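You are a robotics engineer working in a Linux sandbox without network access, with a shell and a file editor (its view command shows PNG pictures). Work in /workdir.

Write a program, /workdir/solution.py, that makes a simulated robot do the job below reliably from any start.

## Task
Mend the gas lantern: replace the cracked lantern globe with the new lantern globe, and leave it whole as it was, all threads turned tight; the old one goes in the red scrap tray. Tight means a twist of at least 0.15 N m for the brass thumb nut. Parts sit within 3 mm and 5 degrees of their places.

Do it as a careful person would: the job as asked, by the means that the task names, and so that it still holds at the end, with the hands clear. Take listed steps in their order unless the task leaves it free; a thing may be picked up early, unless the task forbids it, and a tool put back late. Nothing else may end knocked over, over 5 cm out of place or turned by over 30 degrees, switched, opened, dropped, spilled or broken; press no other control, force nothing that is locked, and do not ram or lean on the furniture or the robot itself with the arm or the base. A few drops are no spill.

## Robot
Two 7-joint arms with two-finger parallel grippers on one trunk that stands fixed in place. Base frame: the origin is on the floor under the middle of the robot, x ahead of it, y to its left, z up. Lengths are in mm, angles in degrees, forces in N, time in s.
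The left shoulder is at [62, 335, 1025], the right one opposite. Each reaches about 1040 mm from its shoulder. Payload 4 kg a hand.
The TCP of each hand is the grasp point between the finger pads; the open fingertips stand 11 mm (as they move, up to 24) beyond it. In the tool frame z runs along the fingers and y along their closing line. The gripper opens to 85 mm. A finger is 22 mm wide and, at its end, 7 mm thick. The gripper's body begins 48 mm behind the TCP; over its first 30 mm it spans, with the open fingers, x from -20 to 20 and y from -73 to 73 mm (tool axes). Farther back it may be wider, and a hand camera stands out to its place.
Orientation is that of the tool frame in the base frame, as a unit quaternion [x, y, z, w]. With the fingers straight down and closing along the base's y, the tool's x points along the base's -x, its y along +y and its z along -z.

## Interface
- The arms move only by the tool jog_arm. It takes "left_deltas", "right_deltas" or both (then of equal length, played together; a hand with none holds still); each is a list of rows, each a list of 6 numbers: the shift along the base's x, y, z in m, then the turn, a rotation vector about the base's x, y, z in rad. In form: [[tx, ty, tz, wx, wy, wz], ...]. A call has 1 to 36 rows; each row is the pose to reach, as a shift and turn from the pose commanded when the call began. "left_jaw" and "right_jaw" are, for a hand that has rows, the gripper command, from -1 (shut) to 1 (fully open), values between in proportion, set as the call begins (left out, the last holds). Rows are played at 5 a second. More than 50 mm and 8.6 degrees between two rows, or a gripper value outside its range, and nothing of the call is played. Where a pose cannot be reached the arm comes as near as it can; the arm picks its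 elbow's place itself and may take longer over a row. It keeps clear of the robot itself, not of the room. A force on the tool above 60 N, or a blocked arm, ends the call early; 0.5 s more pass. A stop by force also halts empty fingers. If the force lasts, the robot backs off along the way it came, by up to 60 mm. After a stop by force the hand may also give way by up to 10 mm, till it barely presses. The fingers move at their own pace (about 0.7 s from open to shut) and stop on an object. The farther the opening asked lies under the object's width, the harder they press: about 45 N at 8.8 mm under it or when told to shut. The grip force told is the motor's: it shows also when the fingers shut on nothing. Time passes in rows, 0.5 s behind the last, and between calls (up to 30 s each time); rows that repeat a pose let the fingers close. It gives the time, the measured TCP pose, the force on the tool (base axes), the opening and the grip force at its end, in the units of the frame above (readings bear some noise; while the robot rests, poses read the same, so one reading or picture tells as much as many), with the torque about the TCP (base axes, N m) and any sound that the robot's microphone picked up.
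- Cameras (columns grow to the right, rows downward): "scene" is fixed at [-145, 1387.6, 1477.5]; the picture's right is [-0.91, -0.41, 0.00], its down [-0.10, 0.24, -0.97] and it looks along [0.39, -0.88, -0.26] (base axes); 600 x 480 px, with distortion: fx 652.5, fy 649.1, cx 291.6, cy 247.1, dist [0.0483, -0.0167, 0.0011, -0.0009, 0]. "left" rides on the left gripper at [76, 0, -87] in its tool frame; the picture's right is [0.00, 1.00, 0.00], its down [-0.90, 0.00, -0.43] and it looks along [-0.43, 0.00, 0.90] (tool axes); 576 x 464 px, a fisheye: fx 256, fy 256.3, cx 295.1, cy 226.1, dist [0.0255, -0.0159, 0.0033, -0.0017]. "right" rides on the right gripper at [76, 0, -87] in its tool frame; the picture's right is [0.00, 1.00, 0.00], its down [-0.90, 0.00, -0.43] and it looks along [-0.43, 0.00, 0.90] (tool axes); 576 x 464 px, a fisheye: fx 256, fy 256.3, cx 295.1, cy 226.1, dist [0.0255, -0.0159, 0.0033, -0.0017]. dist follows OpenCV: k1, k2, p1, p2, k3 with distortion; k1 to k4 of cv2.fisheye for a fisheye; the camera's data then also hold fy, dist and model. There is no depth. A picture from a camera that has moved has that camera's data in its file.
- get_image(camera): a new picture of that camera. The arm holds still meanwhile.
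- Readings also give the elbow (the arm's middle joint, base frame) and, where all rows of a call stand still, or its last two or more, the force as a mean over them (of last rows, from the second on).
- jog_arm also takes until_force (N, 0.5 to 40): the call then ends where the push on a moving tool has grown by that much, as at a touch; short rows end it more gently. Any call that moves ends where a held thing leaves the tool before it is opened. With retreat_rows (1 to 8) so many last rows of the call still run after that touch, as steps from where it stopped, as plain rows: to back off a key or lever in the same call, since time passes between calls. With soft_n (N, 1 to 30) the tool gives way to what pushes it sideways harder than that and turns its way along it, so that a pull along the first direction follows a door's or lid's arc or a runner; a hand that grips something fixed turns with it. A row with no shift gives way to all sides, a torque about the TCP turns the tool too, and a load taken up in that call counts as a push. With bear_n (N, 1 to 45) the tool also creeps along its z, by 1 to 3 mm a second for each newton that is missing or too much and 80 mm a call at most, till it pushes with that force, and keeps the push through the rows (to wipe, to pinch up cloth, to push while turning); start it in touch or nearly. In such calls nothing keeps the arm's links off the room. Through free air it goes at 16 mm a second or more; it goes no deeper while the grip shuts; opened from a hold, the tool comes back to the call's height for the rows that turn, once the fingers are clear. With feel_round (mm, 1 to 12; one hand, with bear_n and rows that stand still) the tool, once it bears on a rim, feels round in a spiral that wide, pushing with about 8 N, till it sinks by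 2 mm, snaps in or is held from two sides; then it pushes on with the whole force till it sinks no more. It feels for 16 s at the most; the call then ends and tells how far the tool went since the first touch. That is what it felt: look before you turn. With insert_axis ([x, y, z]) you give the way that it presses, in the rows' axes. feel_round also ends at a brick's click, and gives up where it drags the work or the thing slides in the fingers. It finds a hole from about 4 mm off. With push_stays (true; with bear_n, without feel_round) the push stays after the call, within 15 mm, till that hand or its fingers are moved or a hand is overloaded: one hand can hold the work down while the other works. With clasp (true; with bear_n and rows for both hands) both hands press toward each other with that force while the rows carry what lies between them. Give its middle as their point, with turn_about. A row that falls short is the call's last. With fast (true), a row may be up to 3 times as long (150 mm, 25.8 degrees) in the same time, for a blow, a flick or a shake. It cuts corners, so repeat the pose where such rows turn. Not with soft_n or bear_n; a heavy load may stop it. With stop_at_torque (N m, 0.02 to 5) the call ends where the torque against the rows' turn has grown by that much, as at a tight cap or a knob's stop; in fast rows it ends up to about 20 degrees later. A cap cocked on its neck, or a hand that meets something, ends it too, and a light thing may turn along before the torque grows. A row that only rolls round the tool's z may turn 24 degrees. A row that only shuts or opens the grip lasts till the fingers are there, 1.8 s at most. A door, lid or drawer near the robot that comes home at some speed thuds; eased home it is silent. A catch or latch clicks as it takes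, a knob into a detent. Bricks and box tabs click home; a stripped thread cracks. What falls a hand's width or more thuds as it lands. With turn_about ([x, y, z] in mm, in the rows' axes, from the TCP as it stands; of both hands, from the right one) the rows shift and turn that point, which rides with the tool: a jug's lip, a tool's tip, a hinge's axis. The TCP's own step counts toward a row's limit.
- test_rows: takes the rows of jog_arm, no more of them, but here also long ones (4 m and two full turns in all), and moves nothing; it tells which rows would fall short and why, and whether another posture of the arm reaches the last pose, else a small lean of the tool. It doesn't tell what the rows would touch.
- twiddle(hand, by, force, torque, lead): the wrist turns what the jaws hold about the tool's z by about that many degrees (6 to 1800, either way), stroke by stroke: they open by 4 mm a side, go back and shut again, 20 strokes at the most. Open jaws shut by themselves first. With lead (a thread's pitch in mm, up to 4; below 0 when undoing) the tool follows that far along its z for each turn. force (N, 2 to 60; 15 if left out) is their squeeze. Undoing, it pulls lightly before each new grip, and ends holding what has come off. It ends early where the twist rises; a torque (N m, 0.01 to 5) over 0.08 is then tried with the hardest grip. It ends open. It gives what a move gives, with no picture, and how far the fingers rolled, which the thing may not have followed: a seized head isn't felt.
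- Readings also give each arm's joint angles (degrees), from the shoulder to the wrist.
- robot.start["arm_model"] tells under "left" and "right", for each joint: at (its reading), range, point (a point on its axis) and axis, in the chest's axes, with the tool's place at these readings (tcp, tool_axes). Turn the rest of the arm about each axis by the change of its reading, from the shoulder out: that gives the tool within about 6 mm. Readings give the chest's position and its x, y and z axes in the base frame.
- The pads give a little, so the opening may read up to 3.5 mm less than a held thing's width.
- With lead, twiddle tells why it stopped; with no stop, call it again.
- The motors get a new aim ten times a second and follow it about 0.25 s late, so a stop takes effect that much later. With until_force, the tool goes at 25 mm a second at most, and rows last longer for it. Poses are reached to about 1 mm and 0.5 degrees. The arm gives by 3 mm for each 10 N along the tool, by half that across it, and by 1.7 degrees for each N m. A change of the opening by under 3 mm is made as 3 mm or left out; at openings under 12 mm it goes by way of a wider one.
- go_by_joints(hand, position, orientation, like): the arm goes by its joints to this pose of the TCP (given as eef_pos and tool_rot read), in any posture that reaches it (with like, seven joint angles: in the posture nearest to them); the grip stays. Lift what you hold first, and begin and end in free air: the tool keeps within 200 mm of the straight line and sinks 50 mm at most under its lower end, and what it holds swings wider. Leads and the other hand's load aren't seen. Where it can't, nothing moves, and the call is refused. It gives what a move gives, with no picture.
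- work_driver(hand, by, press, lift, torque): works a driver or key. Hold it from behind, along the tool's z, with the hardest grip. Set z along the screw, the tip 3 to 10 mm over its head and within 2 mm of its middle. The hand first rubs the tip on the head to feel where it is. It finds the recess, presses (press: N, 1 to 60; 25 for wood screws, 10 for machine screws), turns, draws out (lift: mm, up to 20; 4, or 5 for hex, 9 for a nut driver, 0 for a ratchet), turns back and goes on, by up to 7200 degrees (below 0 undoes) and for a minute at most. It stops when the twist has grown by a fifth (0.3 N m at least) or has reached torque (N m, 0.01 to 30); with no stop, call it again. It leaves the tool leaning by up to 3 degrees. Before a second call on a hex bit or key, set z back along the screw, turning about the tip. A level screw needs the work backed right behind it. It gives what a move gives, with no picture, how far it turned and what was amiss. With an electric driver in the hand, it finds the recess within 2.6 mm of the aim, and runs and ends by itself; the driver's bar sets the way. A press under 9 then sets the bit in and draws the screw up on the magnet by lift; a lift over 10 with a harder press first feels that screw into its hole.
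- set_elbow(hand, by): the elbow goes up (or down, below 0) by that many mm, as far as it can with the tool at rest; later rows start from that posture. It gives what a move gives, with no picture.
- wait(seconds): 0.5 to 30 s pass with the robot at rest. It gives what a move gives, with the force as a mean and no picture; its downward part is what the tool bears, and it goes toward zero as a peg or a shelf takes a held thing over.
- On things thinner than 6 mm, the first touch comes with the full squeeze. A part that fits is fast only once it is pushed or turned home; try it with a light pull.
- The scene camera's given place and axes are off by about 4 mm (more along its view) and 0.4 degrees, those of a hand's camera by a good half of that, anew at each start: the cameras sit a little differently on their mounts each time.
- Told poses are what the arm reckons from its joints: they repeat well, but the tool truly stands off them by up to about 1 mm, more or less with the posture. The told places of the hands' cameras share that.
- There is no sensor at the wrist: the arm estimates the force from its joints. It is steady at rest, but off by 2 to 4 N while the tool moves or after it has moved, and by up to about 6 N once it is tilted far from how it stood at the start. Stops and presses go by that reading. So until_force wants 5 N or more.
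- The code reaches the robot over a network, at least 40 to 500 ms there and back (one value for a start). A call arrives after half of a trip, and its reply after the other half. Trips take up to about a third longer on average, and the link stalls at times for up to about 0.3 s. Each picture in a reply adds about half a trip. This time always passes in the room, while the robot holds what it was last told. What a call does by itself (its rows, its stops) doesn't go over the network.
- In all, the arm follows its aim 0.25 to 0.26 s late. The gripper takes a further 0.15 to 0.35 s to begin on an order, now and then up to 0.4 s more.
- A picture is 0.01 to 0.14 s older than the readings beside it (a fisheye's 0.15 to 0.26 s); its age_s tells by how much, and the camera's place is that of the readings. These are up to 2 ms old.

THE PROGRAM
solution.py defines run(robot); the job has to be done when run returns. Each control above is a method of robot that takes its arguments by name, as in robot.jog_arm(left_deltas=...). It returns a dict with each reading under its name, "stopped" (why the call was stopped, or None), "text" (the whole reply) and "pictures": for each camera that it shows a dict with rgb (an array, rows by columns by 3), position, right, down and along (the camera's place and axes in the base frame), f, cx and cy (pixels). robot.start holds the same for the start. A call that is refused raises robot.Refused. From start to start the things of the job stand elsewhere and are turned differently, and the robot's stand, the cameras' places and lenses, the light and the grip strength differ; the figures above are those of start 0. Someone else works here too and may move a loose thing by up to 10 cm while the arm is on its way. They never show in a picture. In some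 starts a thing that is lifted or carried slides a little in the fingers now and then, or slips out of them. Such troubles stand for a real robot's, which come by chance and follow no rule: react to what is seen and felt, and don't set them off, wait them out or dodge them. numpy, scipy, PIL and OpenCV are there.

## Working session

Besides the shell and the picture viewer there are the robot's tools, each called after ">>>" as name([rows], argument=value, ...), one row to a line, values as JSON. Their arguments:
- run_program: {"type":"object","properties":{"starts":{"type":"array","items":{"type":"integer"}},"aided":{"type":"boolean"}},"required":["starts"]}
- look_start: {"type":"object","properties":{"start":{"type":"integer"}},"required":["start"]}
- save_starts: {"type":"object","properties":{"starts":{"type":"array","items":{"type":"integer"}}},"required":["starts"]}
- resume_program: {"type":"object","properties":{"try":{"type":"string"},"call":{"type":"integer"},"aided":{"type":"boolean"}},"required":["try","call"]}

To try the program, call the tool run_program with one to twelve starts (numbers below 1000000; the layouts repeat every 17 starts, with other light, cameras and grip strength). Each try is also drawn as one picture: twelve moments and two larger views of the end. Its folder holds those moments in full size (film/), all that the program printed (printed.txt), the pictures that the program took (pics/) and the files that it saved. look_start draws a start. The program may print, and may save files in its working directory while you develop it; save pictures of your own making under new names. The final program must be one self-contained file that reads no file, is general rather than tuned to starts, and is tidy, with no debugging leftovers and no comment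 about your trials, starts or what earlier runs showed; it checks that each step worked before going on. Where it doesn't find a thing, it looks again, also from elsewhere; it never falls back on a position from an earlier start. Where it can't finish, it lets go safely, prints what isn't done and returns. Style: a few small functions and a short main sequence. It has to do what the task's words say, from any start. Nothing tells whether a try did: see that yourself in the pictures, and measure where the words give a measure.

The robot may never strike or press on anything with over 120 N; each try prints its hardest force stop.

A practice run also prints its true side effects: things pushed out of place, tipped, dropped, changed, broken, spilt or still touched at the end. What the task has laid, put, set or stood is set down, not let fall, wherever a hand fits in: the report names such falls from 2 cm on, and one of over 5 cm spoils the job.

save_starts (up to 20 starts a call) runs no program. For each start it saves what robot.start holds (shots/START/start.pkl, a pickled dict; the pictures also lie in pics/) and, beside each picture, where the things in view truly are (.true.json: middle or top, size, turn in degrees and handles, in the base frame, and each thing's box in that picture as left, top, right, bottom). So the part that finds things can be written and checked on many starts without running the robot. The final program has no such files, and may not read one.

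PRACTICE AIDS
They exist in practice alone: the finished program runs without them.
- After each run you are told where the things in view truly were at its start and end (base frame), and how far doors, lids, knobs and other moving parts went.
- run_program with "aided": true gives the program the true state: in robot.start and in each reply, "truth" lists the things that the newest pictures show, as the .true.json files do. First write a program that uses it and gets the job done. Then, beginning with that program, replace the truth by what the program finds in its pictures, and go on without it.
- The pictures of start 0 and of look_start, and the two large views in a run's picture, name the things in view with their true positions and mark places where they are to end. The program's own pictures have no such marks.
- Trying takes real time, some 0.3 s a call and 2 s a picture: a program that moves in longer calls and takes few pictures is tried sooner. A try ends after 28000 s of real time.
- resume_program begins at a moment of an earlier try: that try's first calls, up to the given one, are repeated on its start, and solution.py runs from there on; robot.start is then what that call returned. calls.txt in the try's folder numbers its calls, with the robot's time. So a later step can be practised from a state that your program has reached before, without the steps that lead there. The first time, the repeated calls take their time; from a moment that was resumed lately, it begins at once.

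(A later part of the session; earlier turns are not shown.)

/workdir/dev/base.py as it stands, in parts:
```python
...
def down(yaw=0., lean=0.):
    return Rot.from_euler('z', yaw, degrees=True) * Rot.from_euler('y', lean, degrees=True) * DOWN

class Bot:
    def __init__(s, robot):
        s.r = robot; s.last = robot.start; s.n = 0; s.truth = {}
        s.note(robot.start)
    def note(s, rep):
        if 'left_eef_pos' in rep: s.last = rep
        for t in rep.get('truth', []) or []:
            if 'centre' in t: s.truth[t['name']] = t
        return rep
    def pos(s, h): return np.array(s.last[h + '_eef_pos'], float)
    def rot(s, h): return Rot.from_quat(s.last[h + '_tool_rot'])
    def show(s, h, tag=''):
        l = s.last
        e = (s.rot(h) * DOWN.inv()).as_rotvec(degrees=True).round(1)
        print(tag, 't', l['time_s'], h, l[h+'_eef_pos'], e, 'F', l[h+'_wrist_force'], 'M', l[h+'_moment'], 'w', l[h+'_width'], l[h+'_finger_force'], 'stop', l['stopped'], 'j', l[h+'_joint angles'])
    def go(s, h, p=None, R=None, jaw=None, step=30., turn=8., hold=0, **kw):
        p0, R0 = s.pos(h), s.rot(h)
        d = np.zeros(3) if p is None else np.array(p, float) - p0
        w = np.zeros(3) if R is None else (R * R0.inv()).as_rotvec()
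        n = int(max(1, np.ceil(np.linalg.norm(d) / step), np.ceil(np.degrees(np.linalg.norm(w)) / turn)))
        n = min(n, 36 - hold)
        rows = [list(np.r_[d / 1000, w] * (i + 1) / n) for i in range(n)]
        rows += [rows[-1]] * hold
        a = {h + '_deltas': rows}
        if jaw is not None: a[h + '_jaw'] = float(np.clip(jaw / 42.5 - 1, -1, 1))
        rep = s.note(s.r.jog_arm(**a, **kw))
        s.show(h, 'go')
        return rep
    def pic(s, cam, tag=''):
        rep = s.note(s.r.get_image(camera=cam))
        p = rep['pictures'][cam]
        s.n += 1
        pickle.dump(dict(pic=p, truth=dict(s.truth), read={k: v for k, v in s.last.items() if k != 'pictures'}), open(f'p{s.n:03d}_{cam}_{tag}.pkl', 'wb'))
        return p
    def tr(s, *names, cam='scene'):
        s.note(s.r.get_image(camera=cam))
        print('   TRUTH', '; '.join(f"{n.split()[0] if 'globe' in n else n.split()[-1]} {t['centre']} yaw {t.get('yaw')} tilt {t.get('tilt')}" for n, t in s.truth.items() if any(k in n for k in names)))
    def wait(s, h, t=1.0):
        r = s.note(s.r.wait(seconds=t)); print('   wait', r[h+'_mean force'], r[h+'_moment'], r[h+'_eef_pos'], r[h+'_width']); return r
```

```bash
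cd /workdir; cat $(ls -d runs/* | tail -1)/printed.txt | cut -c1-190 | head -50
```

```text
go t 1.6 left [348.7, 260.2, 1242.0] [-0.1  0.   0.1] F [0.1, -0.5, 1.0] M [0.15, -0.27, -0.04] w 85.2 0.0 stop None j [14.7, 0.1, 1.4, 70.3, -0.1, 109.7, 166.6]
go t 5.0 right [505.0, -50.1, 1125.5] [  0.3   0.1 -90. ] F [0.3, 0.1, 0.8] M [-0.02, 0.12, 0.04] w 85.2 0.1 stop None j [35.8, 30.5, 8.3, 50.9, -4.4, 98.7, 60.8]
go t 6.5 right [504.6, -50.8, 1084.3] [ -0.4  -0.4 -90. ] F [0.4, -0.4, -0.3] M [0.2, 0.08, -0.04] w 45.2 0.1 stop None j [37.5, 30.2, 10.2, 59.0, -4.7, 91.4, 61.3]
go t 7.8 right [504.7, -49.3, 1083.4] [  0.1   0.1 -90. ] F [-0.2, 0.4, -0.4] M [0.18, -0.04, -0.03] w 45.2 0.1 stop None j [37.2, 30.0, 10.0, 59.6, -5.2, 90.7, 61.5]
   wait [-0.17, 0.32, -0.39] [0.17, -0.04, -0.04] [504.7, -49.3, 1083.3] 45.2
go t 11.9 right [505.0, -49.3, 1083.4] [  0.1   0.1 -90. ] F [-0.2, 0.3, -0.5] M [0.18, -0.05, -0.03] w 28.1 46.5 stop None j [37.2, 30.0, 10.0, 59.5, -5.2, 90.7, 61.5]
   wait [-0.26, 0.3, -0.43] [0.17, -0.06, -0.03] [505.0, -49.3, 1083.4] 28.1
   TRUTH hood [505.0, -50.0, 1046.0] yaw -90.0 tilt 0; nut [505.0, -50.0, 1066.0] yaw -90.0 tilt 0; lantern [505.0, -50.0, 964.0] yaw -90.0 tilt 0
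go t 15.1 right [505.7, -50.4, 1086.3] [  0.1   0.1 -90. ] F [-0.3, 0.2, -8.3] M [0.16, -0.04, -0.02] w 28.1 46.8 stop None j [37.0, 30.0, 10.0, 58.9, -5.2, 91.3, 61.6]
   wait [-0.28, 0.16, -8.27] [0.14, -0.04, -0.02] [505.8, -50.4, 1086.6] 28.1
   TRUTH hood [506.0, -51.0, 1049.0] yaw -90.0 tilt 0; nut [506.0, -51.0, 1069.0] yaw -90.0 tilt 0; lantern [505.0, -51.0, 968.0] yaw -90.0 tilt 0
go t 18.3 right [504.3, -49.7, 1083.8] [  0.1   0.1 -90. ] F [0.6, 0.9, -8.0] M [0.02, 0.04, -0.11] w 28.1 46.2 stop None j [37.1, 29.9, 9.9, 59.6, -5.1, 90.7, 61.5]
   wait [0.62, 0.85, -8.0] [0.04, 0.04, -0.12] [504.4, -49.7, 1083.7] 28.1
go t 21.4 right [505.4, -50.3, 1083.6] [ -0.3  -0.1 -85.2] F [0.3, -0.4, -6.5] M [0.31, -0.01, -0.22] w 28.1 47.0 stop None j [36.6, 30.3, 8.9, 59.0, -4.3, 91.2, 65.8]
   TRUTH hood [505.0, -51.0, 1046.0] yaw -85.0 tilt 0; nut [505.0, -51.0, 1066.0] yaw -85.0 tilt 0; lantern [505.0, -52.0, 965.0] yaw -85.0 tilt 0
go t 23.2 right [504.4, -49.7, 1083.6] [ -0.1  -0.1 -80. ] F [0.6, -0.7, -5.1] M [0.26, 0.18, -0.17] w 28.1 46.6 stop None j [36.1, 30.0, 7.6, 59.3, -3.7, 90.9, 70.4]
   TRUTH hood [505.0, -50.0, 1046.0] yaw -80.0 tilt 0; nut [505.0, -50.0, 1066.0] yaw -80.0 tilt 0; lantern [505.0, -51.0, 965.0] yaw -80.0 tilt 0
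go t 25.4 right [505.7, -49.9, 1083.4] [  0.1   0.1 -69.8] F [-0.7, -0.2, -5.3] M [0.19, -0.06, -0.06] w 28.1 46.8 stop None j [34.5, 30.1, 5.2, 59.1, -2.8, 90.9, 80.1]
   TRUTH hood [506.0, -50.0, 1046.0] yaw -70.0 tilt 0; nut [506.0, -50.0, 1066.0] yaw -70.0 tilt 0; lantern [506.0, -50.0, 965.0] yaw -70.0 tilt 0
go t 27.5 right [504.6, -49.9, 1083.3] [  0.1   0.2 -60.3] F [0.7, 0.1, -6.2] M [0.18, -0.2, -0.11] w 28.1 46.7 stop None j [33.5, 30.0, 2.9, 59.3, -1.6, 90.7, 88.8]
   TRUTH hood [505.0, -51.0, 1046.0] yaw -60.0 tilt 0; nut [505.0, -51.0, 1066.0] yaw -60.0 tilt 0; lantern [505.0, -50.0, 965.0] yaw -60.0 tilt 0
go t 30.6 right [504.6, -50.1, 1081.7] [  1.   -0.2 -60.2] F [-2.4, -1.6, 24.1] M [-0.04, 0.06, -0.16] w 28.1 46.5 stop None j [33.4, 29.4, 2.7, 60.7, -1.5, 89.1, 88.8]
go t 32.1 right [504.8, -49.9, 1081.3] [  0.   -0.4 -55.4] F [-1.0, -0.8, 24.8] M [-0.03, 0.14, -0.32] w 28.1 47.3 stop None j [33.1, 30.1, 1.7, 59.6, -0.5, 90.2, 93.0]
   TRUTH hood [505.0, -51.0, 1046.0] yaw -60.0 tilt 0; nut [505.0, -50.0, 1066.0] yaw -57.0 tilt 0; lantern [505.0, -50.0, 964.0] yaw -60.0 tilt 0
go t 33.8 right [504.7, -49.9, 1081.1] [ -0.1  -0.2 -49.7] F [-1.0, -0.7, 24.0] M [-0.25, 0.02, -0.33] w 28.1 46.9 stop None j [32.3, 30.2, 0.2, 59.5, 0.1, 90.3, 98.3]
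   TRUTH hood [506.0, -51.0, 1046.0] yaw -60.0 tilt 0; nut [505.0, -50.0, 1066.0] yaw -52.0 tilt 0; lantern [505.0, -50.0, 964.0] yaw -60.0 tilt 0
go t 36.0 right [504.7, -50.0, 1081.0] [ -0.1  -0.4 -39.9] F [-3.9, -1.1, 24.0] M [-0.34, -0.07, -0.22] w 28.1 47.3 stop None j [31.2, 30.2, -2.1, 59.6, 1.3, 90.2, 107.1]
   TRUTH hood [506.0, -51.0, 1046.0] yaw -60.0 tilt 0; nut [505.0, -50.0, 1066.0] yaw -43.0 tilt 0; lantern [505.0, -50.0, 964.0] yaw -60.0 tilt 0
go t 38.7 right [504.6, -50.2, 1080.8] [ -0.1  -0.2 -20.1] F [-3.3, -1.9, 24.4] M [-0.21, 0.28, -0.31] w 27.5 46.8 stop None j [28.6, 30.5, -6.9, 59.4, 3.7, 90.3, 125.3]
   TRUTH hood [506.0, -51.0, 1046.0] yaw -59.0 tilt 0; nut [505.0, -50.0, 1066.0] yaw -24.0 tilt 0; lantern [505.0, -50.0, 964.0] yaw -60.0 tilt 0
go t 41.4 right [504.8, -50.3, 1080.8] [-0.3  0.   0.2] F [-2.2, -1.8, 25.9] M [-0.14, 0.24, -0.12] w 27.5 46.7 stop None j [26.2, 31.0, -11.8, 59.0, 6.3, 90.8, 143.9]
   TRUTH hood [506.0, -51.0, 1046.0] yaw -58.0 tilt 0; nut [506.0, -50.0, 1066.0] yaw -3.0 tilt 0; lantern [505.0, -50.0, 964.0] yaw -60.0 tilt 0
time_s: 41.4
left_eef_pos: [348.4, 260.0, 1242.3]
left_tool_rot: [-0.001, 1.0, 0.0, 0.0]
left_wrist_force: [-1.0, -0.7, 0.2]
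left_mean force: [-1.01, -0.7, 0.22]
left_moment: [0.18, -0.38, -0.04]
left_width: 85.2
left_finger_force: 0.1
left_joint angles: [14.7, 0.2, 1.4, 70.1, 0.0, 109.7, 166.6]
left_elbow: [63.1, 335.0, 1446.0]
right_eef_pos: [504.8, -50.3, 1080.8]
right_tool_rot: [-0.002, 1.0, -0.003, 0.0]
right_wrist_force: [-2.2, -1.8, 25.9]
right_mean force: [-2.45, -1.69, 26.01]
right_moment: [-0.14, 0.24, -0.12]
right_width: 27.5
right_finger_force: 46.7
right_joint angles: [26.2, 31.0, -11.8, 59.0, 6.3, 90.8, 143.9]
```

```bash
cd /workdir; python3 - <<'EOF'
s=open('dev/base.py').read()
s=s.replace("""        s.note(robot.start)
""","""        s.note(robot.start)
        s.cmd = {h: (s.pos(h), s.rot(h)) for h in ('left', 'right')}
    def sync(s, h): s.cmd[h] = (s.pos(h), s.rot(h))
""")
s=s.replace("p0, R0 = s.pos(h), s.rot(h)","p0, R0 = s.cmd[h]")
s=s.replace("""        s.show(h, 'go')
""","""        s.cmd[h] = (p0 + d, Rot.from_rotvec(w) * R0)
        if rep['stopped']: s.sync(h)
        elif 'bear_n' in kw: s.cmd[h][0][2] = s.pos(h)[2]
        s.show(h, 'go')
""")
s=s.replace(", 'j', l[h+'_joint angles'])", ", 'j7', l[h+'_joint angles'][6], l.get('sound', ''))")
open('dev/base.py','w').write(s)
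EOF
cat > dev/e3.py <<'EOF'
def run(robot):
    b = Bot(robot)
    L = np.array(b.truth['brass thumb nut']['centre'])
    b.go('left', b.pos('left') + [0, 120, 0])
    b.go('right', L + [0, 0, 60], down(-90), hold=2)
    P = L + [0, 0, 19.5]
    b.go('right', P, down(-90), jaw=45, hold=2)
    b.go('right', None, None, jaw=0, hold=1)
    b.go('right', None, None, bear_n=20, hold=5)
    b.go('right', None, down(0), turn=8, hold=1, bear_n=20)
    b.wait('right')
    b.go('right', None, None, hold=2)
    b.tr('nut', 'gas', 'hood')
    for k in range(12):
        b.go('right', None, None, jaw=42, hold=1)
        z = b.truth['brass thumb nut']['centre'][2]
        P[2] = z + 19.5
        b.go('right', P, down(-90), turn=20)
        b.go('right', P, down(-170), turn=20, hold=1)
        b.go('right', None, None, jaw=0, hold=1)
        b.go('right', P + [0, 0, .5], down(10), turn=15, hold=1)
        b.tr('nut', 'gas', 'hood')
        r = b.go('right', P + [0, 0, 3], None, hold=2)
        if r['right_wrist_force'][2] > -3: break
        b.go('right', P + [0, 0, .5], None, hold=1)
    b.tr('nut', 'gas', 'hood')
    b.pic('right', 'nut_off')
    b.go('right', P + [0, 0, 15], down(0), hold=2)
    b.tr('nut', 'gas', 'hood')
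    b.pic('right', 'nut_up')
    b.go('right', P + [-60, 0, 50], down(0), hold=2)
    b.pic('right', 'nut_away')
EOF
cat dev/base.py dev/e3.py > solution.py
```

```text
(no output)
```

>>> run_program(starts=[4], aided=true)

```text
start 4: the program ran to its end; ended at 42 s after 31 calls; force stops 0; side effects: gl base was pushed out of place; gl hood is still touched; picture: runs/004_start4/film.png
truly, at the start (base frame, mm): new lantern globe middle [501.0, -187.0, 894.0], turned -16.0 degrees; lantern hood middle [505.0, -50.0, 1046.0], turned -90.0 degrees; brass thumb nut middle [505.0, -50.0, 1066.0], turned -90.0 degrees; cracked lantern globe middle [505.0, -50.0, 1006.0], turned -90.0 degrees; red scrap tray top [604.0, 115.0, 864.0], turned -93.0 degrees; purple gas lantern middle [505.0, -50.0, 964.0], turned -90.0 degrees
truly, at the end (base frame, mm): new lantern globe middle [501.0, -187.0, 894.0], turned -16.0 degrees; lantern hood middle [444.0, -54.0, 1083.0], turned 91.0 degrees; brass thumb nut middle [444.0, -54.0, 1103.0], turned -2.0 degrees; cracked lantern globe middle [444.0, -54.0, 1042.0], turned -90.0 degrees; red scrap tray top [604.0, 115.0, 864.0], turned -93.0 degrees; purple gas lantern middle [445.0, -52.0, 1001.0], turned -90.0 degrees; lantern leaflet middle [694.0, -180.0, 993.0], turned -90.0 degrees; red scrap tray middle [604.0, 115.0, 872.0], turned -93.0 degrees; green lime middle [769.0, 61.0, 880.0], turned 108.0 degrees; roti press handle middle [840.0, -140.0, 1017.0], turned to -0.0 degrees (shut 0.0, open 80.0); green lime middle [749.0, 116.0, 880.0], turned 108.0 degrees
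truly, parts that move: roti press handle turns from 0 (shut) to 80 (open) degrees: -0 at the start, -0 to -0 on the way, -0 at the end
085.5] [ 0.3 -0.9 -0.3] F [0.3, -0.7, 0.3] M [0.19, 0.03, -0.03] w 41.7 0.1 stop None j7 143.7 
go t 20.3 right [504.4, -49.9, 1071.0] [  0.    0.  -90.3] F [0.8, -0.6, 0.6] M [0.13, 0.14, -0.11] w 41.7 0.1 stop None j7 76.3 
go t 22.5 right [505.0, -50.8, 1070.2] [  -0.3   -0.2 -170.2] F [0.8, -0.2, 0.9] M [0.14, 0.12, -0.18] w 41.7 0.1 stop None j7 4.6 
go t 24.2 right [504.7, -50.3, 1071.2] [  -0.2    0.  -170.1] F [0.5, 0.3, 0.6] M [0.02, 0.15, -0.14] w 29.6 46.9 stop None j7 4.6 
go t 28.1 right [504.8, -50.0, 1071.4] [ 0.1  0.1 10. ] F [2.1, 0.2, -0.8] M [0.07, 0.29, -0.16] w 29.6 46.4 stop None j7 -162.0 
   TRUTH hood [504.0, -50.0, 1046.0] yaw 90.0 tilt 0; nut [505.0, -50.0, 1066.0] yaw -2.0 tilt 0; lantern [505.0, -50.0, 964.0] yaw -90.0 tilt 0
go t 29.6 right [505.0, -50.1, 1071.6] [ 0.   0.  10.1] F [2.2, -0.3, -5.6] M [0.03, 0.28, -0.13] w 29.6 46.5 stop None j7 -162.5 
go t 30.6 right [504.9, -50.3, 1071.5] [ 0.1  0.  10.1] F [2.4, 1.0, -0.9] M [0.02, 0.3, -0.08] w 29.6 46.9 stop None j7 -163.0 
go t 32.1 right [504.9, -50.3, 1071.6] [ 0.1  0.  10.1] F [1.8, 0.1, -0.8] M [0.02, 0.33, -0.08] w 42.3 0.0 stop None j7 -163.0 
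go t 33.3 right [504.3, -50.8, 1070.6] [ 0.  -0.1 -4.8] F [0.4, 1.5, -0.1] M [-0.23, 0.21, -0.12] w 42.3 0.1 stop None j7 -175.5 
go t 34.2 right [504.2, -52.3, 1070.3] [ 0.1 -0.1 -5.3] F [0.2, 1.3, 0.3] M [-0.28, 0.16, -0.11] w 42.3 0.1 stop None j7 -175.7 
go t 35.6 right [504.6, -51.4, 1070.5] [ 0.1 -0.1 -5.3] F [0.9, 3.0, 0.5] M [-0.23, 0.19, -0.08] w 29.6 46.9 stop None j7 -175.8 
go t 36.5 right [504.1, -51.7, 1070.6] [ 0.2 -0.2 -5.3] F [1.7, 3.7, 2.7] M [-0.28, 0.16, -0.13] w 29.6 46.5 stop None j7 -175.7 
   TRUTH hood [504.0, -52.0, 1046.0] yaw 91.0 tilt 0; nut [504.0, -51.0, 1067.0] yaw -1.0 tilt 0; lantern [505.0, -51.0, 965.0] yaw -90.0 tilt 0
go t 38.0 right [503.9, -52.7, 1071.2] [ 0.5 -0.5 -5.4] F [1.1, 2.5, -2.4] M [-0.21, 0.29, -0.18] w 29.6 46.5 stop None j7 -175.4 
   TRUTH hood [504.0, -53.0, 1047.0] yaw 91.0 tilt 1; nut [505.0, -52.0, 1067.0] yaw -1.0 tilt 1; lantern [505.0, -51.0, 965.0] yaw -90.0 tilt 1
go t 39.5 right [503.3, -53.3, 1071.3] [ 0.5 -0.6 -5.3] F [1.2, 2.4, -2.3] M [-0.2, 0.32, -0.18] w 29.6 47.0 stop None j7 -175.2 
   TRUTH hood [504.0, -53.0, 1047.0] yaw 91.0 tilt 1; nut [504.0, -53.0, 1067.0] yaw -1.0 tilt 1; lantern [504.0, -51.0, 965.0] yaw -90.0 tilt 1
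go t 41.7 right [443.0, -53.8, 1107.0] [ 0.5 -0.5 -5.4] F [-0.3, 1.1, -7.5] M [-0.04, -0.02, 0.0] w 29.6 46.8 stop None j7 -174.7
```

```bash
cd /workdir; cat $(ls -d runs/* | tail -1)/printed.txt | cut -c1-170 | head -40
```

```text
go t 1.6 left [348.7, 260.2, 1242.0] [-0.1  0.   0.1] F [0.1, -0.5, 1.0] M [0.15, -0.27, -0.04] w 85.2 0.0 stop None j7 166.6 
go t 5.0 right [505.3, -50.1, 1124.9] [  0.1   0.1 -90. ] F [0.5, -0.2, 0.8] M [0.02, 0.12, 0.02] w 85.2 0.1 stop None j7 60.7 
go t 6.5 right [505.0, -50.7, 1085.8] [  0.1   0.1 -89.9] F [0.4, -0.4, -0.3] M [0.19, 0.08, -0.03] w 45.2 0.0 stop None j7 61.7 
go t 8.2 right [505.1, -50.7, 1085.9] [  0.1   0.1 -89.9] F [0.7, -0.4, -0.1] M [0.19, 0.08, -0.02] w 28.1 47.6 stop None j7 61.7 
go t 10.0 right [504.9, -50.8, 1085.7] [  0.8   0.  -89.8] F [-0.9, -1.6, 20.2] M [0.12, 0.26, -0.04] w 28.1 46.8 stop None j7 61.7 
go t 13.3 right [505.3, -50.2, 1085.4] [ 0.3 -0.9 -0.5] F [0.1, -1.2, 20.2] M [0.2, 0.11, -0.03] w 28.1 46.8 stop None j7 143.7 
   wait [-0.05, -1.27, 20.37] [0.21, 0.1, -0.01] [505.3, -50.2, 1085.4] 28.1
go t 16.2 right [505.3, -50.2, 1085.4] [ 0.3 -0.9 -0.3] F [0.0, -1.2, 20.2] M [0.21, 0.1, -0.01] w 28.1 47.1 stop None j7 143.7 
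   TRUTH hood [505.0, -50.0, 1046.0] yaw -90.0 tilt 0; nut [505.0, -50.0, 1066.0] yaw -1.0 tilt 0; lantern [505.0, -50.0, 964.0] yaw -90.0 tilt 0
go t 18.4 right [505.3, -50.3, 1085.5] [ 0.3 -0.9 -0.3] F [0.3, -0.7, 0.3] M [0.19, 0.03, -0.03] w 41.7 0.1 stop None j7 143.7 
go t 20.3 right [504.4, -49.9, 1071.0] [  0.    0.  -90.3] F [0.8, -0.6, 0.6] M [0.13, 0.14, -0.11] w 41.7 0.1 stop None j7 76.3 
go t 22.5 right [505.0, -50.8, 1070.2] [  -0.3   -0.2 -170.2] F [0.8, -0.2, 0.9] M [0.14, 0.12, -0.18] w 41.7 0.1 stop None j7 4.6 
go t 24.2 right [504.7, -50.3, 1071.2] [  -0.2    0.  -170.1] F [0.5, 0.3, 0.6] M [0.02, 0.15, -0.14] w 29.6 46.9 stop None j7 4.6 
go t 28.1 right [504.8, -50.0, 1071.4] [ 0.1  0.1 10. ] F [2.1, 0.2, -0.8] M [0.07, 0.29, -0.16] w 29.6 46.4 stop None j7 -162.0 
   TRUTH hood [504.0, -50.0, 1046.0] yaw 90.0 tilt 0; nut [505.0, -50.0, 1066.0] yaw -2.0 tilt 0; lantern [505.0, -50.0, 964.0] yaw -90.0 tilt 0
go t 29.6 right [505.0, -50.1, 1071.6] [ 0.   0.  10.1] F [2.2, -0.3, -5.6] M [0.03, 0.28, -0.13] w 29.6 46.5 stop None j7 -162.5 
go t 30.6 right [504.9, -50.3, 1071.5] [ 0.1  0.  10.1] F [2.4, 1.0, -0.9] M [0.02, 0.3, -0.08] w 29.6 46.9 stop None j7 -163.0 
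go t 32.1 right [504.9, -50.3, 1071.6] [ 0.1  0.  10.1] F [1.8, 0.1, -0.8] M [0.02, 0.33, -0.08] w 42.3 0.0 stop None j7 -163.0 
go t 33.3 right [504.3, -50.8, 1070.6] [ 0.  -0.1 -4.8] F [0.4, 1.5, -0.1] M [-0.23, 0.21, -0.12] w 42.3 0.1 stop None j7 -175.5 
go t 34.2 right [504.2, -52.3, 1070.3] [ 0.1 -0.1 -5.3] F [0.2, 1.3, 0.3] M [-0.28, 0.16, -0.11] w 42.3 0.1 stop None j7 -175.7 
go t 35.6 right [504.6, -51.4, 1070.5] [ 0.1 -0.1 -5.3] F [0.9, 3.0, 0.5] M [-0.23, 0.19, -0.08] w 29.6 46.9 stop None j7 -175.8 
go t 36.5 right [504.1, -51.7, 1070.6] [ 0.2 -0.2 -5.3] F [1.7, 3.7, 2.7] M [-0.28, 0.16, -0.13] w 29.6 46.5 stop None j7 -175.7 
   TRUTH hood [504.0, -52.0, 1046.0] yaw 91.0 tilt 0; nut [504.0, -51.0, 1067.0] yaw -1.0 tilt 0; lantern [505.0, -51.0, 965.0] yaw -90.0 tilt 0
go t 38.0 right [503.9, -52.7, 1071.2] [ 0.5 -0.5 -5.4] F [1.1, 2.5, -2.4] M [-0.21, 0.29, -0.18] w 29.6 46.5 stop None j7 -175.4 
   TRUTH hood [504.0, -53.0, 1047.0] yaw 91.0 tilt 1; nut [505.0, -52.0, 1067.0] yaw -1.0 tilt 1; lantern [505.0, -51.0, 965.0] yaw -90.0 tilt 1
go t 39.5 right [503.3, -53.3, 1071.3] [ 0.5 -0.6 -5.3] F [1.2, 2.4, -2.3] M [-0.2, 0.32, -0.18] w 29.6 47.0 stop None j7 -175.2 
   TRUTH hood [504.0, -53.0, 1047.0] yaw 91.0 tilt 1; nut [504.0, -53.0, 1067.0] yaw -1.0 tilt 1; lantern [504.0, -51.0, 965.0] yaw -90.0 tilt 1
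go t 41.7 right [443.0, -53.8, 1107.0] [ 0.5 -0.5 -5.4] F [-0.3, 1.1, -7.5] M [-0.04, -0.02, 0.0] w 29.6 46.8 stop None j7 -174.7 
```

```bash
cd /workdir; python3 - <<'EOF'
s=open('dev/base.py').read()
s=s.replace("""        if 'left_eef_pos' in rep: s.last = rep
""","""        if 'left_eef_pos' in rep: s.last = rep
        extra = [l for l in rep['text'].split('\\n') if not l.startswith(('time_s', 'left_', 'right_', 'chest', 'right joints', 'left joints'))]
        if extra: print('   TEXT', ' | '.join(extra)[:400])
""")
open('dev/base.py','w').write(s)
EOF
cat > dev/e4.py <<'EOF'
def run(robot):
    b = Bot(robot)
    L = np.array(b.truth['brass thumb nut']['centre'])
    b.go('left', b.pos('left') + [0, 120, 0])
    b.go('right', L + [0, 0, 60], down(-90), hold=2)
    P = L + [0, 0, 19.5]
    b.go('right', P, down(-90), jaw=45, hold=2)
    b.go('right', None, None, jaw=0, hold=1)
    def raw(rows, **kw):
        b.note(robot.jog_arm(right_deltas=rows, **kw)); b.show('right', 'raw ' + str(rows[-1]) + str(kw))
    Z = [0] * 6
    raw([Z] * 5, bear_n=20)
    raw([[0, 0, .002, 0, 0, 0]] * 2)
    raw([[0, 0, .002, 0, 0, 0]] * 2)
    raw([[0, 0, .002, 0, 0, 0]] * 2)
    raw([[0, 0, .001, 0, 0, 0]] * 2)
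    raw([Z] * 2, right_jaw=0)
    raw([[0, 0, .005, 0, 0, 0]] * 2)
    raw([[0, 0, -.005, 0, 0, 0]] * 2)
    raw([Z] * 2, right_jaw=-1)
    print('plain press')
    raw([[0, 0, -.003, 0, 0, 0]] * 2)
    raw([[0, 0, -.003, 0, 0, 0]] * 2)
    raw([[0, 0, 0, 0, 0, .13 * (i + 1)] for i in range(12)])
    b.tr('nut', 'gas', 'hood')
    raw([[0, 0, .003, 0, 0, 0]] * 2)
    raw([[0, 0, .003, 0, 0, 0]] * 2)
    raw([Z] * 2, right_jaw=0)
    raw([[0, 0, 0, 0, 0, -.4 * (i + 1)] for i in range(4)])
    raw([Z] * 2)
    r = b.note(robot.twiddle(hand='right', by=-720, force=20, lead=-1.0)); b.show('right')
    b.tr('nut', 'gas', 'hood')
    r = b.note(robot.twiddle(hand='right', by=-720, force=20, lead=-1.0)); b.show('right')
    b.tr('nut', 'gas', 'hood')
    b.pic('right', 'tw')
EOF
cat dev/base.py dev/e4.py > solution.py
```

```text
(no output)
```

>>> run_program(starts=[4], aided=true)

```text
start 4: the program ran to its end; ended at 180 s after 27 calls; force stops 0; side effects: none; picture: runs/005_start4/film.png
truly, at the start (base frame, mm): new lantern globe middle [501.0, -187.0, 894.0], turned -16.0 degrees; lantern hood middle [505.0, -50.0, 1046.0], turned -90.0 degrees; brass thumb nut middle [505.0, -50.0, 1066.0], turned -90.0 degrees; cracked lantern globe middle [505.0, -50.0, 1006.0], turned -90.0 degrees; red scrap tray top [604.0, 115.0, 864.0], turned -93.0 degrees; purple gas lantern middle [505.0, -50.0, 964.0], turned -90.0 degrees
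truly, at the end (base frame, mm): new lantern globe middle [501.0, -187.0, 894.0], turned -16.0 degrees; lantern hood middle [506.0, -48.0, 1046.0], turned 31.0 degrees; brass thumb nut middle [506.0, -48.0, 1070.0], turned -3.0 degrees; cracked lantern globe middle [504.0, -48.0, 1006.0], turned 5.0 degrees; red scrap tray top [604.0, 115.0, 864.0], turned -93.0 degrees; purple gas lantern middle [506.0, -48.0, 964.0], turned 1.0 degrees; lantern leaflet middle [694.0, -180.0, 993.0], turned -90.0 degrees; red scrap tray middle [604.0, 115.0, 872.0], turned -93.0 degrees; green lime middle [769.0, 61.0, 880.0], turned 108.0 degrees; roti press handle middle [840.0, -140.0, 1017.0], turned to -0.0 degrees (shut 0.0, open 80.0); green lime middle [749.0, 116.0, 880.0], turned 108.0 degrees; green lime middle [769.0, 171.0, 880.0], turned 108.0 degrees
truly, parts that move: roti press handle turns from 0 (shut) to 80 (open) degrees: -0 at the start, -0 to -0 on the way, -0 at the end
1 -89.8] F [0.4, 0.0, 0.2] M [0.09, 0.04, -0.01] w 42.8 0.0 stop None j7 61.6 
raw [0, 0, -0.005, 0, 0, 0]{} t 18.5 right [504.8, -50.6, 1079.3] [ -0.1   0.1 -89.8] F [0.5, 0.7, 0.0] M [-0.06, 0.07, 0.0] w 42.8 0.0 stop None j7 61.6 
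raw [0, 0, 0, 0, 0, 0]{'right_jaw': -1} t 20.2 right [504.9, -50.4, 1080.9] [  0.1   0.1 -89.8] F [0.3, 0.7, 3.1] M [-0.05, 0.07, -0.02] w 28.1 46.3 stop None j7 61.6 
plain press
raw [0, 0, -0.003, 0, 0, 0]{} t 21.2 right [504.8, -50.4, 1080.9] [  0.1   0.1 -89.8] F [0.0, 0.4, 7.6] M [-0.08, 0.14, -0.02] w 28.1 46.8 stop None j7 61.6 
raw [0, 0, -0.003, 0, 0, 0]{} t 22.3 right [504.8, -50.4, 1080.9] [  0.1   0.  -89.8] F [-0.2, 0.3, 12.1] M [-0.13, 0.22, -0.03] w 28.1 46.5 stop None j7 61.6 
raw [0, 0, 0, 0, 0, 1.56]{} t 25.4 right [504.5, -49.1, 1081.2] [ 0.3 -0.6 -0.9] F [-0.1, 1.1, 11.5] M [-0.01, 0.15, -0.14] w 28.1 46.2 stop None j7 143.8 
   TEXT taken
   TRUTH hood [505.0, -49.0, 1046.0] yaw -75.0 tilt 0; nut [504.0, -49.0, 1066.0] yaw -2.0 tilt 0; lantern [504.0, -49.0, 964.0] yaw -77.0 tilt 0
raw [0, 0, 0.003, 0, 0, 0]{} t 26.7 right [504.5, -49.1, 1081.3] [ 0.2 -0.5 -0.9] F [0.2, 1.4, 6.7] M [-0.04, 0.07, -0.11] w 28.1 46.6 stop None j7 143.8 
raw [0, 0, 0.003, 0, 0, 0]{} t 27.8 right [504.6, -49.1, 1081.3] [ 0.2 -0.3 -0.8] F [0.4, 1.7, 2.3] M [0.0, 0.03, -0.1] w 28.1 47.1 stop None j7 143.8 
raw [0, 0, 0, 0, 0, 0]{'right_jaw': 0} t 29.2 right [504.5, -50.7, 1079.1] [-0.2 -0.1 -0.8] F [0.8, -0.2, -0.3] M [0.04, 0.3, 0.0] w 42.3 0.0 stop None j7 143.9 
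raw [0, 0, 0, 0, 0, -1.6]{} t 31.2 right [504.4, -49.8, 1079.2] [  0.    0.  -92.6] F [1.3, -0.6, 0.4] M [0.04, 0.26, -0.01] w 42.3 0.1 stop None j7 74.8 
raw [0, 0, 0, 0, 0, 0]{} t 32.2 right [504.4, -50.0, 1079.4] [  0.    0.  -92.3] F [1.2, -0.7, 0.5] M [0.04, 0.25, 0.0] w 42.3 0.1 stop None j7 75.1 
   TEXT fingers rolled: -720.0 | strokes: 6
 t 104.0 right [506.4, -50.1, 1082.0] [  0.1  -0.1 -92.3] F [-0.2, 0.4, 0.0] M [-0.14, 0.02, -0.08] w 41.1 0.0 stop None j7 56.5 
   TEXT taken
   TRUTH hood [507.0, -49.0, 1046.0] yaw 28.0 tilt 0; nut [506.0, -49.0, 1068.0] yaw -3.0 tilt 0; lantern [506.0, -49.0, 964.0] yaw -2.0 tilt 0
   TEXT fingers rolled: -720.0 | strokes: 6
 t 178.9 right [505.6, -48.1, 1083.8] [  0.9  -0.4 -92.3] F [-0.1, -0.4, -1.1] M [0.28, 0.19, -0.07] w 41.1 0.1 stop None j7 51.0 
   TEXT taken
   TRUTH hood [506.0, -48.0, 1046.0] yaw 31.0 tilt 0; nut [506.0, -48.0, 1070.0] yaw -3.0 tilt 0; lantern [506.0, -48.0, 964.0] yaw 1.0 tilt 0
   TEXT taken
```

```bash
cd /workdir; cat $(ls -d runs/* | tail -1)/printed.txt | cut -c1-220 | head -22
```

```text
go t 1.4 left [349.0, 260.2, 1241.7] [-0.2  0.   0.1] F [-0.8, -0.4, 1.7] M [0.17, -0.36, -0.09] w 85.2 0.1 stop None j7 166.7 
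go t 4.9 right [505.1, -50.5, 1125.5] [ -0.1   0.1 -90. ] F [-0.9, -0.2, 0.8] M [-0.01, -0.14, 0.04] w 85.2 0.1 stop None j7 60.7 
go t 6.4 right [504.9, -50.7, 1085.6] [ -0.1   0.1 -90. ] F [0.2, 0.2, 0.1] M [0.04, 0.09, -0.01] w 45.2 0.1 stop None j7 61.6 
go t 8.5 right [505.1, -50.7, 1085.8] [ -0.1   0.1 -90. ] F [0.9, 0.5, 0.3] M [0.01, 0.09, -0.01] w 28.1 46.5 stop None j7 61.6 
raw [0, 0, 0, 0, 0, 0]{'bear_n': 20} t 10.2 right [504.9, -50.8, 1085.7] [  0.5   0.  -90. ] F [-0.7, -0.5, 18.9] M [-0.06, 0.24, -0.01] w 28.1 47.0 stop None j7 61.6 
raw [0, 0, 0.002, 0, 0, 0]{} t 11.3 right [504.9, -50.9, 1085.7] [  0.5   0.1 -89.8] F [-0.4, -0.4, 17.3] M [-0.04, 0.25, 0.01] w 28.1 47.0 stop None j7 61.7 
raw [0, 0, 0.002, 0, 0, 0]{} t 12.3 right [505.0, -50.8, 1085.7] [  0.5   0.1 -89.8] F [-0.2, -0.4, 14.5] M [0.01, 0.21, 0.02] w 28.1 47.0 stop None j7 61.7 
raw [0, 0, 0.002, 0, 0, 0]{} t 13.4 right [505.0, -50.8, 1085.7] [  0.4   0.1 -89.8] F [-0.1, -0.2, 11.4] M [0.03, 0.14, 0.0] w 28.1 46.7 stop None j7 61.6 
raw [0, 0, 0.001, 0, 0, 0]{} t 14.5 right [505.0, -50.8, 1085.7] [  0.4   0.1 -89.8] F [-0.1, -0.2, 10.0] M [0.03, 0.12, 0.0] w 28.1 46.7 stop None j7 61.6 
raw [0, 0, 0, 0, 0, 0]{'right_jaw': 0} t 16.4 right [505.0, -50.8, 1085.7] [  0.4   0.1 -89.8] F [0.3, 0.6, 0.2] M [0.0, 0.1, -0.01] w 42.8 0.1 stop None j7 61.6 
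raw [0, 0, 0.005, 0, 0, 0]{} t 17.4 right [505.2, -50.5, 1083.5] [ -0.1   0.1 -89.8] F [0.4, 0.0, 0.2] M [0.09, 0.04, -0.01] w 42.8 0.0 stop None j7 61.6 
raw [0, 0, -0.005, 0, 0, 0]{} t 18.5 right [504.8, -50.6, 1079.3] [ -0.1   0.1 -89.8] F [0.5, 0.7, 0.0] M [-0.06, 0.07, 0.0] w 42.8 0.0 stop None j7 61.6 
raw [0, 0, 0, 0, 0, 0]{'right_jaw': -1} t 20.2 right [504.9, -50.4, 1080.9] [  0.1   0.1 -89.8] F [0.3, 0.7, 3.1] M [-0.05, 0.07, -0.02] w 28.1 46.3 stop None j7 61.6 
plain press
raw [0, 0, -0.003, 0, 0, 0]{} t 21.2 right [504.8, -50.4, 1080.9] [  0.1   0.1 -89.8] F [0.0, 0.4, 7.6] M [-0.08, 0.14, -0.02] w 28.1 46.8 stop None j7 61.6 
raw [0, 0, -0.003, 0, 0, 0]{} t 22.3 right [504.8, -50.4, 1080.9] [  0.1   0.  -89.8] F [-0.2, 0.3, 12.1] M [-0.13, 0.22, -0.03] w 28.1 46.5 stop None j7 61.6 
raw [0, 0, 0, 0, 0, 1.56]{} t 25.4 right [504.5, -49.1, 1081.2] [ 0.3 -0.6 -0.9] F [-0.1, 1.1, 11.5] M [-0.01, 0.15, -0.14] w 28.1 46.2 stop None j7 143.8 
   TEXT taken
   TRUTH hood [505.0, -49.0, 1046.0] yaw -75.0 tilt 0; nut [504.0, -49.0, 1066.0] yaw -2.0 tilt 0; lantern [504.0, -49.0, 964.0] yaw -77.0 tilt 0
raw [0, 0, 0.003, 0, 0, 0]{} t 26.7 right [504.5, -49.1, 1081.3] [ 0.2 -0.5 -0.9] F [0.2, 1.4, 6.7] M [-0.04, 0.07, -0.11] w 28.1 46.6 stop None j7 143.8 
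raw [0, 0, 0.003, 0, 0, 0]{} t 27.8 right [504.6, -49.1, 1081.3] [ 0.2 -0.3 -0.8] F [0.4, 1.7, 2.3] M [0.0, 0.03, -0.1] w 28.1 47.1 stop None j7 143.8 
raw [0, 0, 0, 0, 0, 0]{'right_jaw': 0} t 29.2 right [504.5, -50.7, 1079.1] [-0.2 -0.1 -0.8] F [0.8, -0.2, -0.3] M [0.04, 0.3, 0.0] w 42.3 0.0 stop None j7 143.9 
```

```bash
cd /workdir; cat > dev/base.py <<'EOF'
import numpy as np, cv2, pickle
from scipy.spatial.transform import Rotation as Rot

DOWN = Rot.from_quat([0, 1, 0, 0])
def down(yaw=0.):
    return Rot.from_euler('z', yaw, degrees=True) * DOWN

class Bot:
    def __init__(s, robot):
        s.r = robot; s.last = robot.start; s.n = 0; s.truth = {}
        s.note(robot.start)
        s.cmd = {h: s.pos(h) for h in ('left', 'right')}
        s.yaw = {h: s.myaw(h) for h in ('left', 'right')}
    def myaw(s, h): return (s.rot(h) * DOWN.inv()).as_rotvec(degrees=True)[2]
    def sync(s, h):
        s.cmd[h] = s.pos(h); s.yaw[h] += (s.myaw(h) - s.yaw[h] + 180) % 360 - 180
    def note(s, rep):
        if 'left_eef_pos' in rep: s.last = rep
        extra = [l for l in rep['text'].split('\n') if not l.startswith(('time_s', 'left_', 'right_', 'chest', 'right joints', 'left joints', 'taken'))]
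        if extra: print('   TEXT', ' | '.join(extra)[:400])
        for t in rep.get('truth', []) or []:
            if 'centre' in t: s.truth[t['name']] = t
        return rep
    def pos(s, h): return np.array(s.last[h + '_eef_pos'], float)
    def rot(s, h): return Rot.from_quat(s.last[h + '_tool_rot'])
    def F(s, h): return np.array(s.last[h + '_wrist_force'])
    def show(s, h, tag=''):
        l = s.last
        z = s.rot(h).apply([0, 0, 1])
        print(tag, l['time_s'], h[0], l[h+'_eef_pos'], 'err', (s.pos(h) - s.cmd[h]).round(1), 'yaw', round(s.myaw(h), 1), np.degrees(z[:2]).round(1), 'F', l[h+'_wrist_force'], 'M', l[h+'_moment'], 'w', l[h+'_width'], l[h+'_finger_force'], 'j7', l[h+'_joint angles'][6], l['stopped'] or '')
    def go(s, h, p=None, yaw=None, jaw=None, step=30., turn=8., hold=0, quiet=False, **kw):
        d = np.zeros(3) if p is None else np.array(p, float) - s.cmd[h]
        w = 0. if yaw is None else yaw - s.yaw[h]
        n = int(max(1, np.ceil(np.linalg.norm(d) / step), np.ceil(abs(w) / turn)))
        n = min(n, 36 - hold)
        rows = [list(np.r_[d / 1000, 0, 0, np.radians(w)] * (i + 1) / n) for i in range(n)]
        rows += [rows[-1]] * hold
        a = {h + '_deltas': rows}
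        if jaw is not None: a[h + '_jaw'] = float(np.clip(jaw / 42.5 - 1, -1, 1))
        rep = s.note(s.r.jog_arm(**a, **kw))
        s.cmd[h] = s.cmd[h] + d; s.yaw[h] += w
        if rep['stopped']: s.sync(h)
        if not quiet: s.show(h)
        return rep
    def by(s, h, d, **kw): return s.go(h, s.cmd[h] + d, **kw)
    def pic(s, cam, tag=''):
        rep = s.note(s.r.get_image(camera=cam))
        p = rep['pictures'][cam]
        s.n += 1
        pickle.dump(dict(pic=p, truth=dict(s.truth), read={k: v for k, v in s.last.items() if k != 'pictures'}), open(f'p{s.n:03d}_{cam}_{tag}.pkl', 'wb'))
        cv2.imwrite(f'p{s.n:03d}_{cam}_{tag}.png', p['rgb'][..., ::-1])
        return p
    def tr(s, *names, cam='scene'):
        s.note(s.r.get_image(camera=cam))
        print('   TRUTH', '; '.join(f"{n.split()[0] if 'globe' in n else n.split()[-1]} {t['centre']} yaw {t.get('yaw')} tilt {t.get('tilt')}" for n, t in s.truth.items() if any(k in n for k in names)))
    def wait(s, h, t=1.0):
        r = s.note(s.r.wait(seconds=t)); print('   wait', r[h+'_mean force'], r[h+'_moment'], r[h+'_eef_pos'], r[h+'_width']); return r
EOF
cat > dev/e5.py <<'EOF'
def run(robot):
    b = Bot(robot); R = 'right'
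    L = np.array(b.truth['brass thumb nut']['centre'])
    b.by('left', [0, 120, 0])
    b.go(R, L + [0, 0, 60], -270, hold=0)
    P = L + [0, 0, 19.5]
    b.go(R, P, jaw=40, hold=1)
    b.go(R, jaw=0)
    b.by(R, [0, 0, -15])
    b.go(R, None, -180, turn=8)
    b.by(R, [0, 0, 15])
    b.go(R, None, 0, turn=22)
    b.tr('nut', 'gas', 'hood')
    for k in range(16):
        P[2] += .75
        b.go(R, jaw=38, quiet=True)
        b.go(R, P, quiet=True)
        b.go(R, None, -270, turn=23)
        b.go(R, jaw=0, quiet=True)
        b.go(R, None, 0, turn=23)
        r = b.go(R, P + [0, 0, 3.5], hold=1)
        b.tr('nut', 'gas', 'hood')
        if b.F(R)[2] > -2: break
        b.go(R, P, quiet=True)
    b.pic('right', 'nut_off')
    b.by(R, [0, 0, 5], hold=1)
    b.tr('nut', 'gas', 'hood')
EOF
cat dev/base.py dev/e5.py > solution.py
```

```text
(no output)
```

>>> run_program(starts=[4], aided=true)

```text
start 4: the program ran to its end; ended at 151 s after 75 calls; force stops 0; side effects: gl nut is still touched; picture: runs/006_start4/film.png
truly, at the start (base frame, mm): new lantern globe middle [501.0, -187.0, 894.0], turned -16.0 degrees; lantern hood middle [505.0, -50.0, 1046.0], turned -90.0 degrees; brass thumb nut middle [505.0, -50.0, 1066.0], turned -90.0 degrees; cracked lantern globe middle [505.0, -50.0, 1006.0], turned -90.0 degrees; red scrap tray top [604.0, 115.0, 864.0], turned -93.0 degrees; purple gas lantern middle [505.0, -50.0, 964.0], turned -90.0 degrees
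truly, at the end (base frame, mm): new lantern globe middle [501.0, -187.0, 894.0], turned -16.0 degrees; lantern hood middle [505.0, -50.0, 1046.0], turned 125.0 degrees; brass thumb nut middle [505.0, -50.0, 1080.0], turned 158.0 degrees; cracked lantern globe middle [505.0, -50.0, 1006.0], turned 109.0 degrees; red scrap tray top [604.0, 115.0, 864.0], turned -93.0 degrees; purple gas lantern middle [505.0, -50.0, 964.0], turned 109.0 degrees; lantern leaflet middle [694.0, -180.0, 993.0], turned -90.0 degrees; red scrap tray middle [604.0, 115.0, 872.0], turned -93.0 degrees; roti press handle middle [840.0, -140.0, 1017.0], turned to -0.0 degrees (shut 0.0, open 80.0); green lime middle [769.0, 61.0, 880.0], turned 108.0 degrees; green lime middle [749.0, 116.0, 880.0], turned 108.0 degrees; green lime middle [769.0, 171.0, 880.0], turned 108.0 degrees
truly, parts that move: roti press handle turns from 0 (shut) to 80 (open) degrees: -0 at the start, -0 to -0 on the way, -0 at the end

 93.3 r [504.2, -49.5, 1089.7] err [-0.8  0.5  0.5] yaw 89.9 [0.1 0.1] F [0.5, 0.3, 0.3] M [-0.01, 0.28, -0.18] w 38.1 0.1 j7 -106.1 
 99.7 r [505.1, -50.7, 1090.1] err [ 0.1 -0.7  0.8] yaw 0.2 [ 0.1 -0.1] F [0.2, 0.8, 2.2] M [-0.19, 0.01, -0.07] w 25.7 47.1 j7 127.5 
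 100.8 r [505.3, -50.8, 1090.1] err [ 0.3 -0.8 -2.7] yaw 0.0 [ 0.  -0.1] F [-0.4, 0.7, -7.0] M [-0.14, -0.02, -0.06] w 25.7 47.2 j7 127.4 
   TRUTH hood [504.0, -50.0, 1046.0] yaw 124.0 tilt 0; nut [505.0, -51.0, 1070.0] yaw 68.0 tilt 0; lantern [505.0, -51.0, 965.0] yaw 108.0 tilt 0
 110.8 r [504.2, -49.7, 1090.5] err [-0.8  0.3  0.5] yaw 89.7 [0.2 0.1] F [-0.1, -0.4, 0.8] M [0.1, -0.12, -0.18] w 38.1 0.1 j7 -106.3 
 117.0 r [505.4, -50.1, 1090.4] err [ 0.4 -0.1  0.4] yaw -0.2 [0.  0.1] F [0.6, 0.3, 0.6] M [0.05, -0.1, -0.14] w 26.0 46.4 j7 127.2 
 118.1 r [504.7, -51.1, 1090.4] err [-0.3 -1.1 -3.1] yaw -0.1 [-0.1  0.1] F [-0.1, 1.0, -6.8] M [0.01, -0.07, -0.11] w 26.0 46.6 j7 127.2 
   TRUTH hood [504.0, -51.0, 1046.0] yaw 124.0 tilt 0; nut [505.0, -51.0, 1071.0] yaw -22.0 tilt 0; lantern [505.0, -51.0, 965.0] yaw 109.0 tilt 0
 126.4 r [504.4, -50.5, 1091.5] err [-0.6 -0.5  0.8] yaw 90.0 [0.2 0. ] F [0.7, 0.1, 0.0] M [-0.09, 0.17, -0.2] w 38.1 0.1 j7 -106.2 
 132.6 r [505.4, -50.3, 1091.7] err [ 0.4 -0.3  1. ] yaw 0.0 [ 0.  -0.1] F [0.2, 0.1, 3.2] M [-0.07, 0.1, -0.17] w 26.0 46.8 j7 128.0 
 133.6 r [505.5, -50.3, 1091.8] err [ 0.5 -0.3 -2.5] yaw -0.1 [-0.  -0.2] F [-0.5, 0.4, -6.3] M [-0.03, 0.05, -0.14] w 26.0 47.4 j7 127.9 
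   TRUTH hood [505.0, -50.0, 1046.0] yaw 125.0 tilt 0; nut [505.0, -50.0, 1071.0] yaw -113.0 tilt 0; lantern [505.0, -50.0, 965.0] yaw 109.0 tilt 0
 141.9 r [504.9, -50.1, 1091.2] err [-0.1 -0.1 -0.3] yaw 89.8 [ 0.1 -0.1] F [1.1, -0.3, 0.2] M [0.12, 0.21, 0.02] w 38.1 0.1 j7 -103.0 
 148.3 r [505.1, -50.4, 1092.1] err [ 0.1 -0.4  0.6] yaw 0.1 [ 0.1 -0.1] F [1.3, -0.3, 0.0] M [0.1, 0.15, -0.11] w 26.0 46.7 j7 132.3 
 149.3 r [504.9, -50.2, 1095.1] err [-0.1 -0.2  0.1] yaw 0.2 [0.1 0. ] F [0.7, 0.4, -0.9] M [0.05, 0.02, -0.06] w 26.0 46.9 j7 132.4 
   TRUTH hood [505.0, -50.0, 1046.0] yaw 125.0 tilt 0; nut [505.0, -50.0, 1075.0] yaw 158.0 tilt 0; lantern [505.0, -50.0, 964.0] yaw 109.0 tilt 0
 150.9 r [505.1, -50.4, 1099.9] err [ 0.1 -0.4 -0.1] yaw 0.2 [0.1 0. ] F [0.1, 0.2, -0.4] M [0.05, 0.02, -0.09] w 26.0 47.0 j7 132.6 
   TRUTH hood [505.0, -50.0, 1046.0] yaw 125.0 tilt 0; nut [505.0, -50.0, 1080.0] yaw 158.0 tilt 0; lantern [505.0, -50.0, 964.0] yaw 109.0 tilt 0
```

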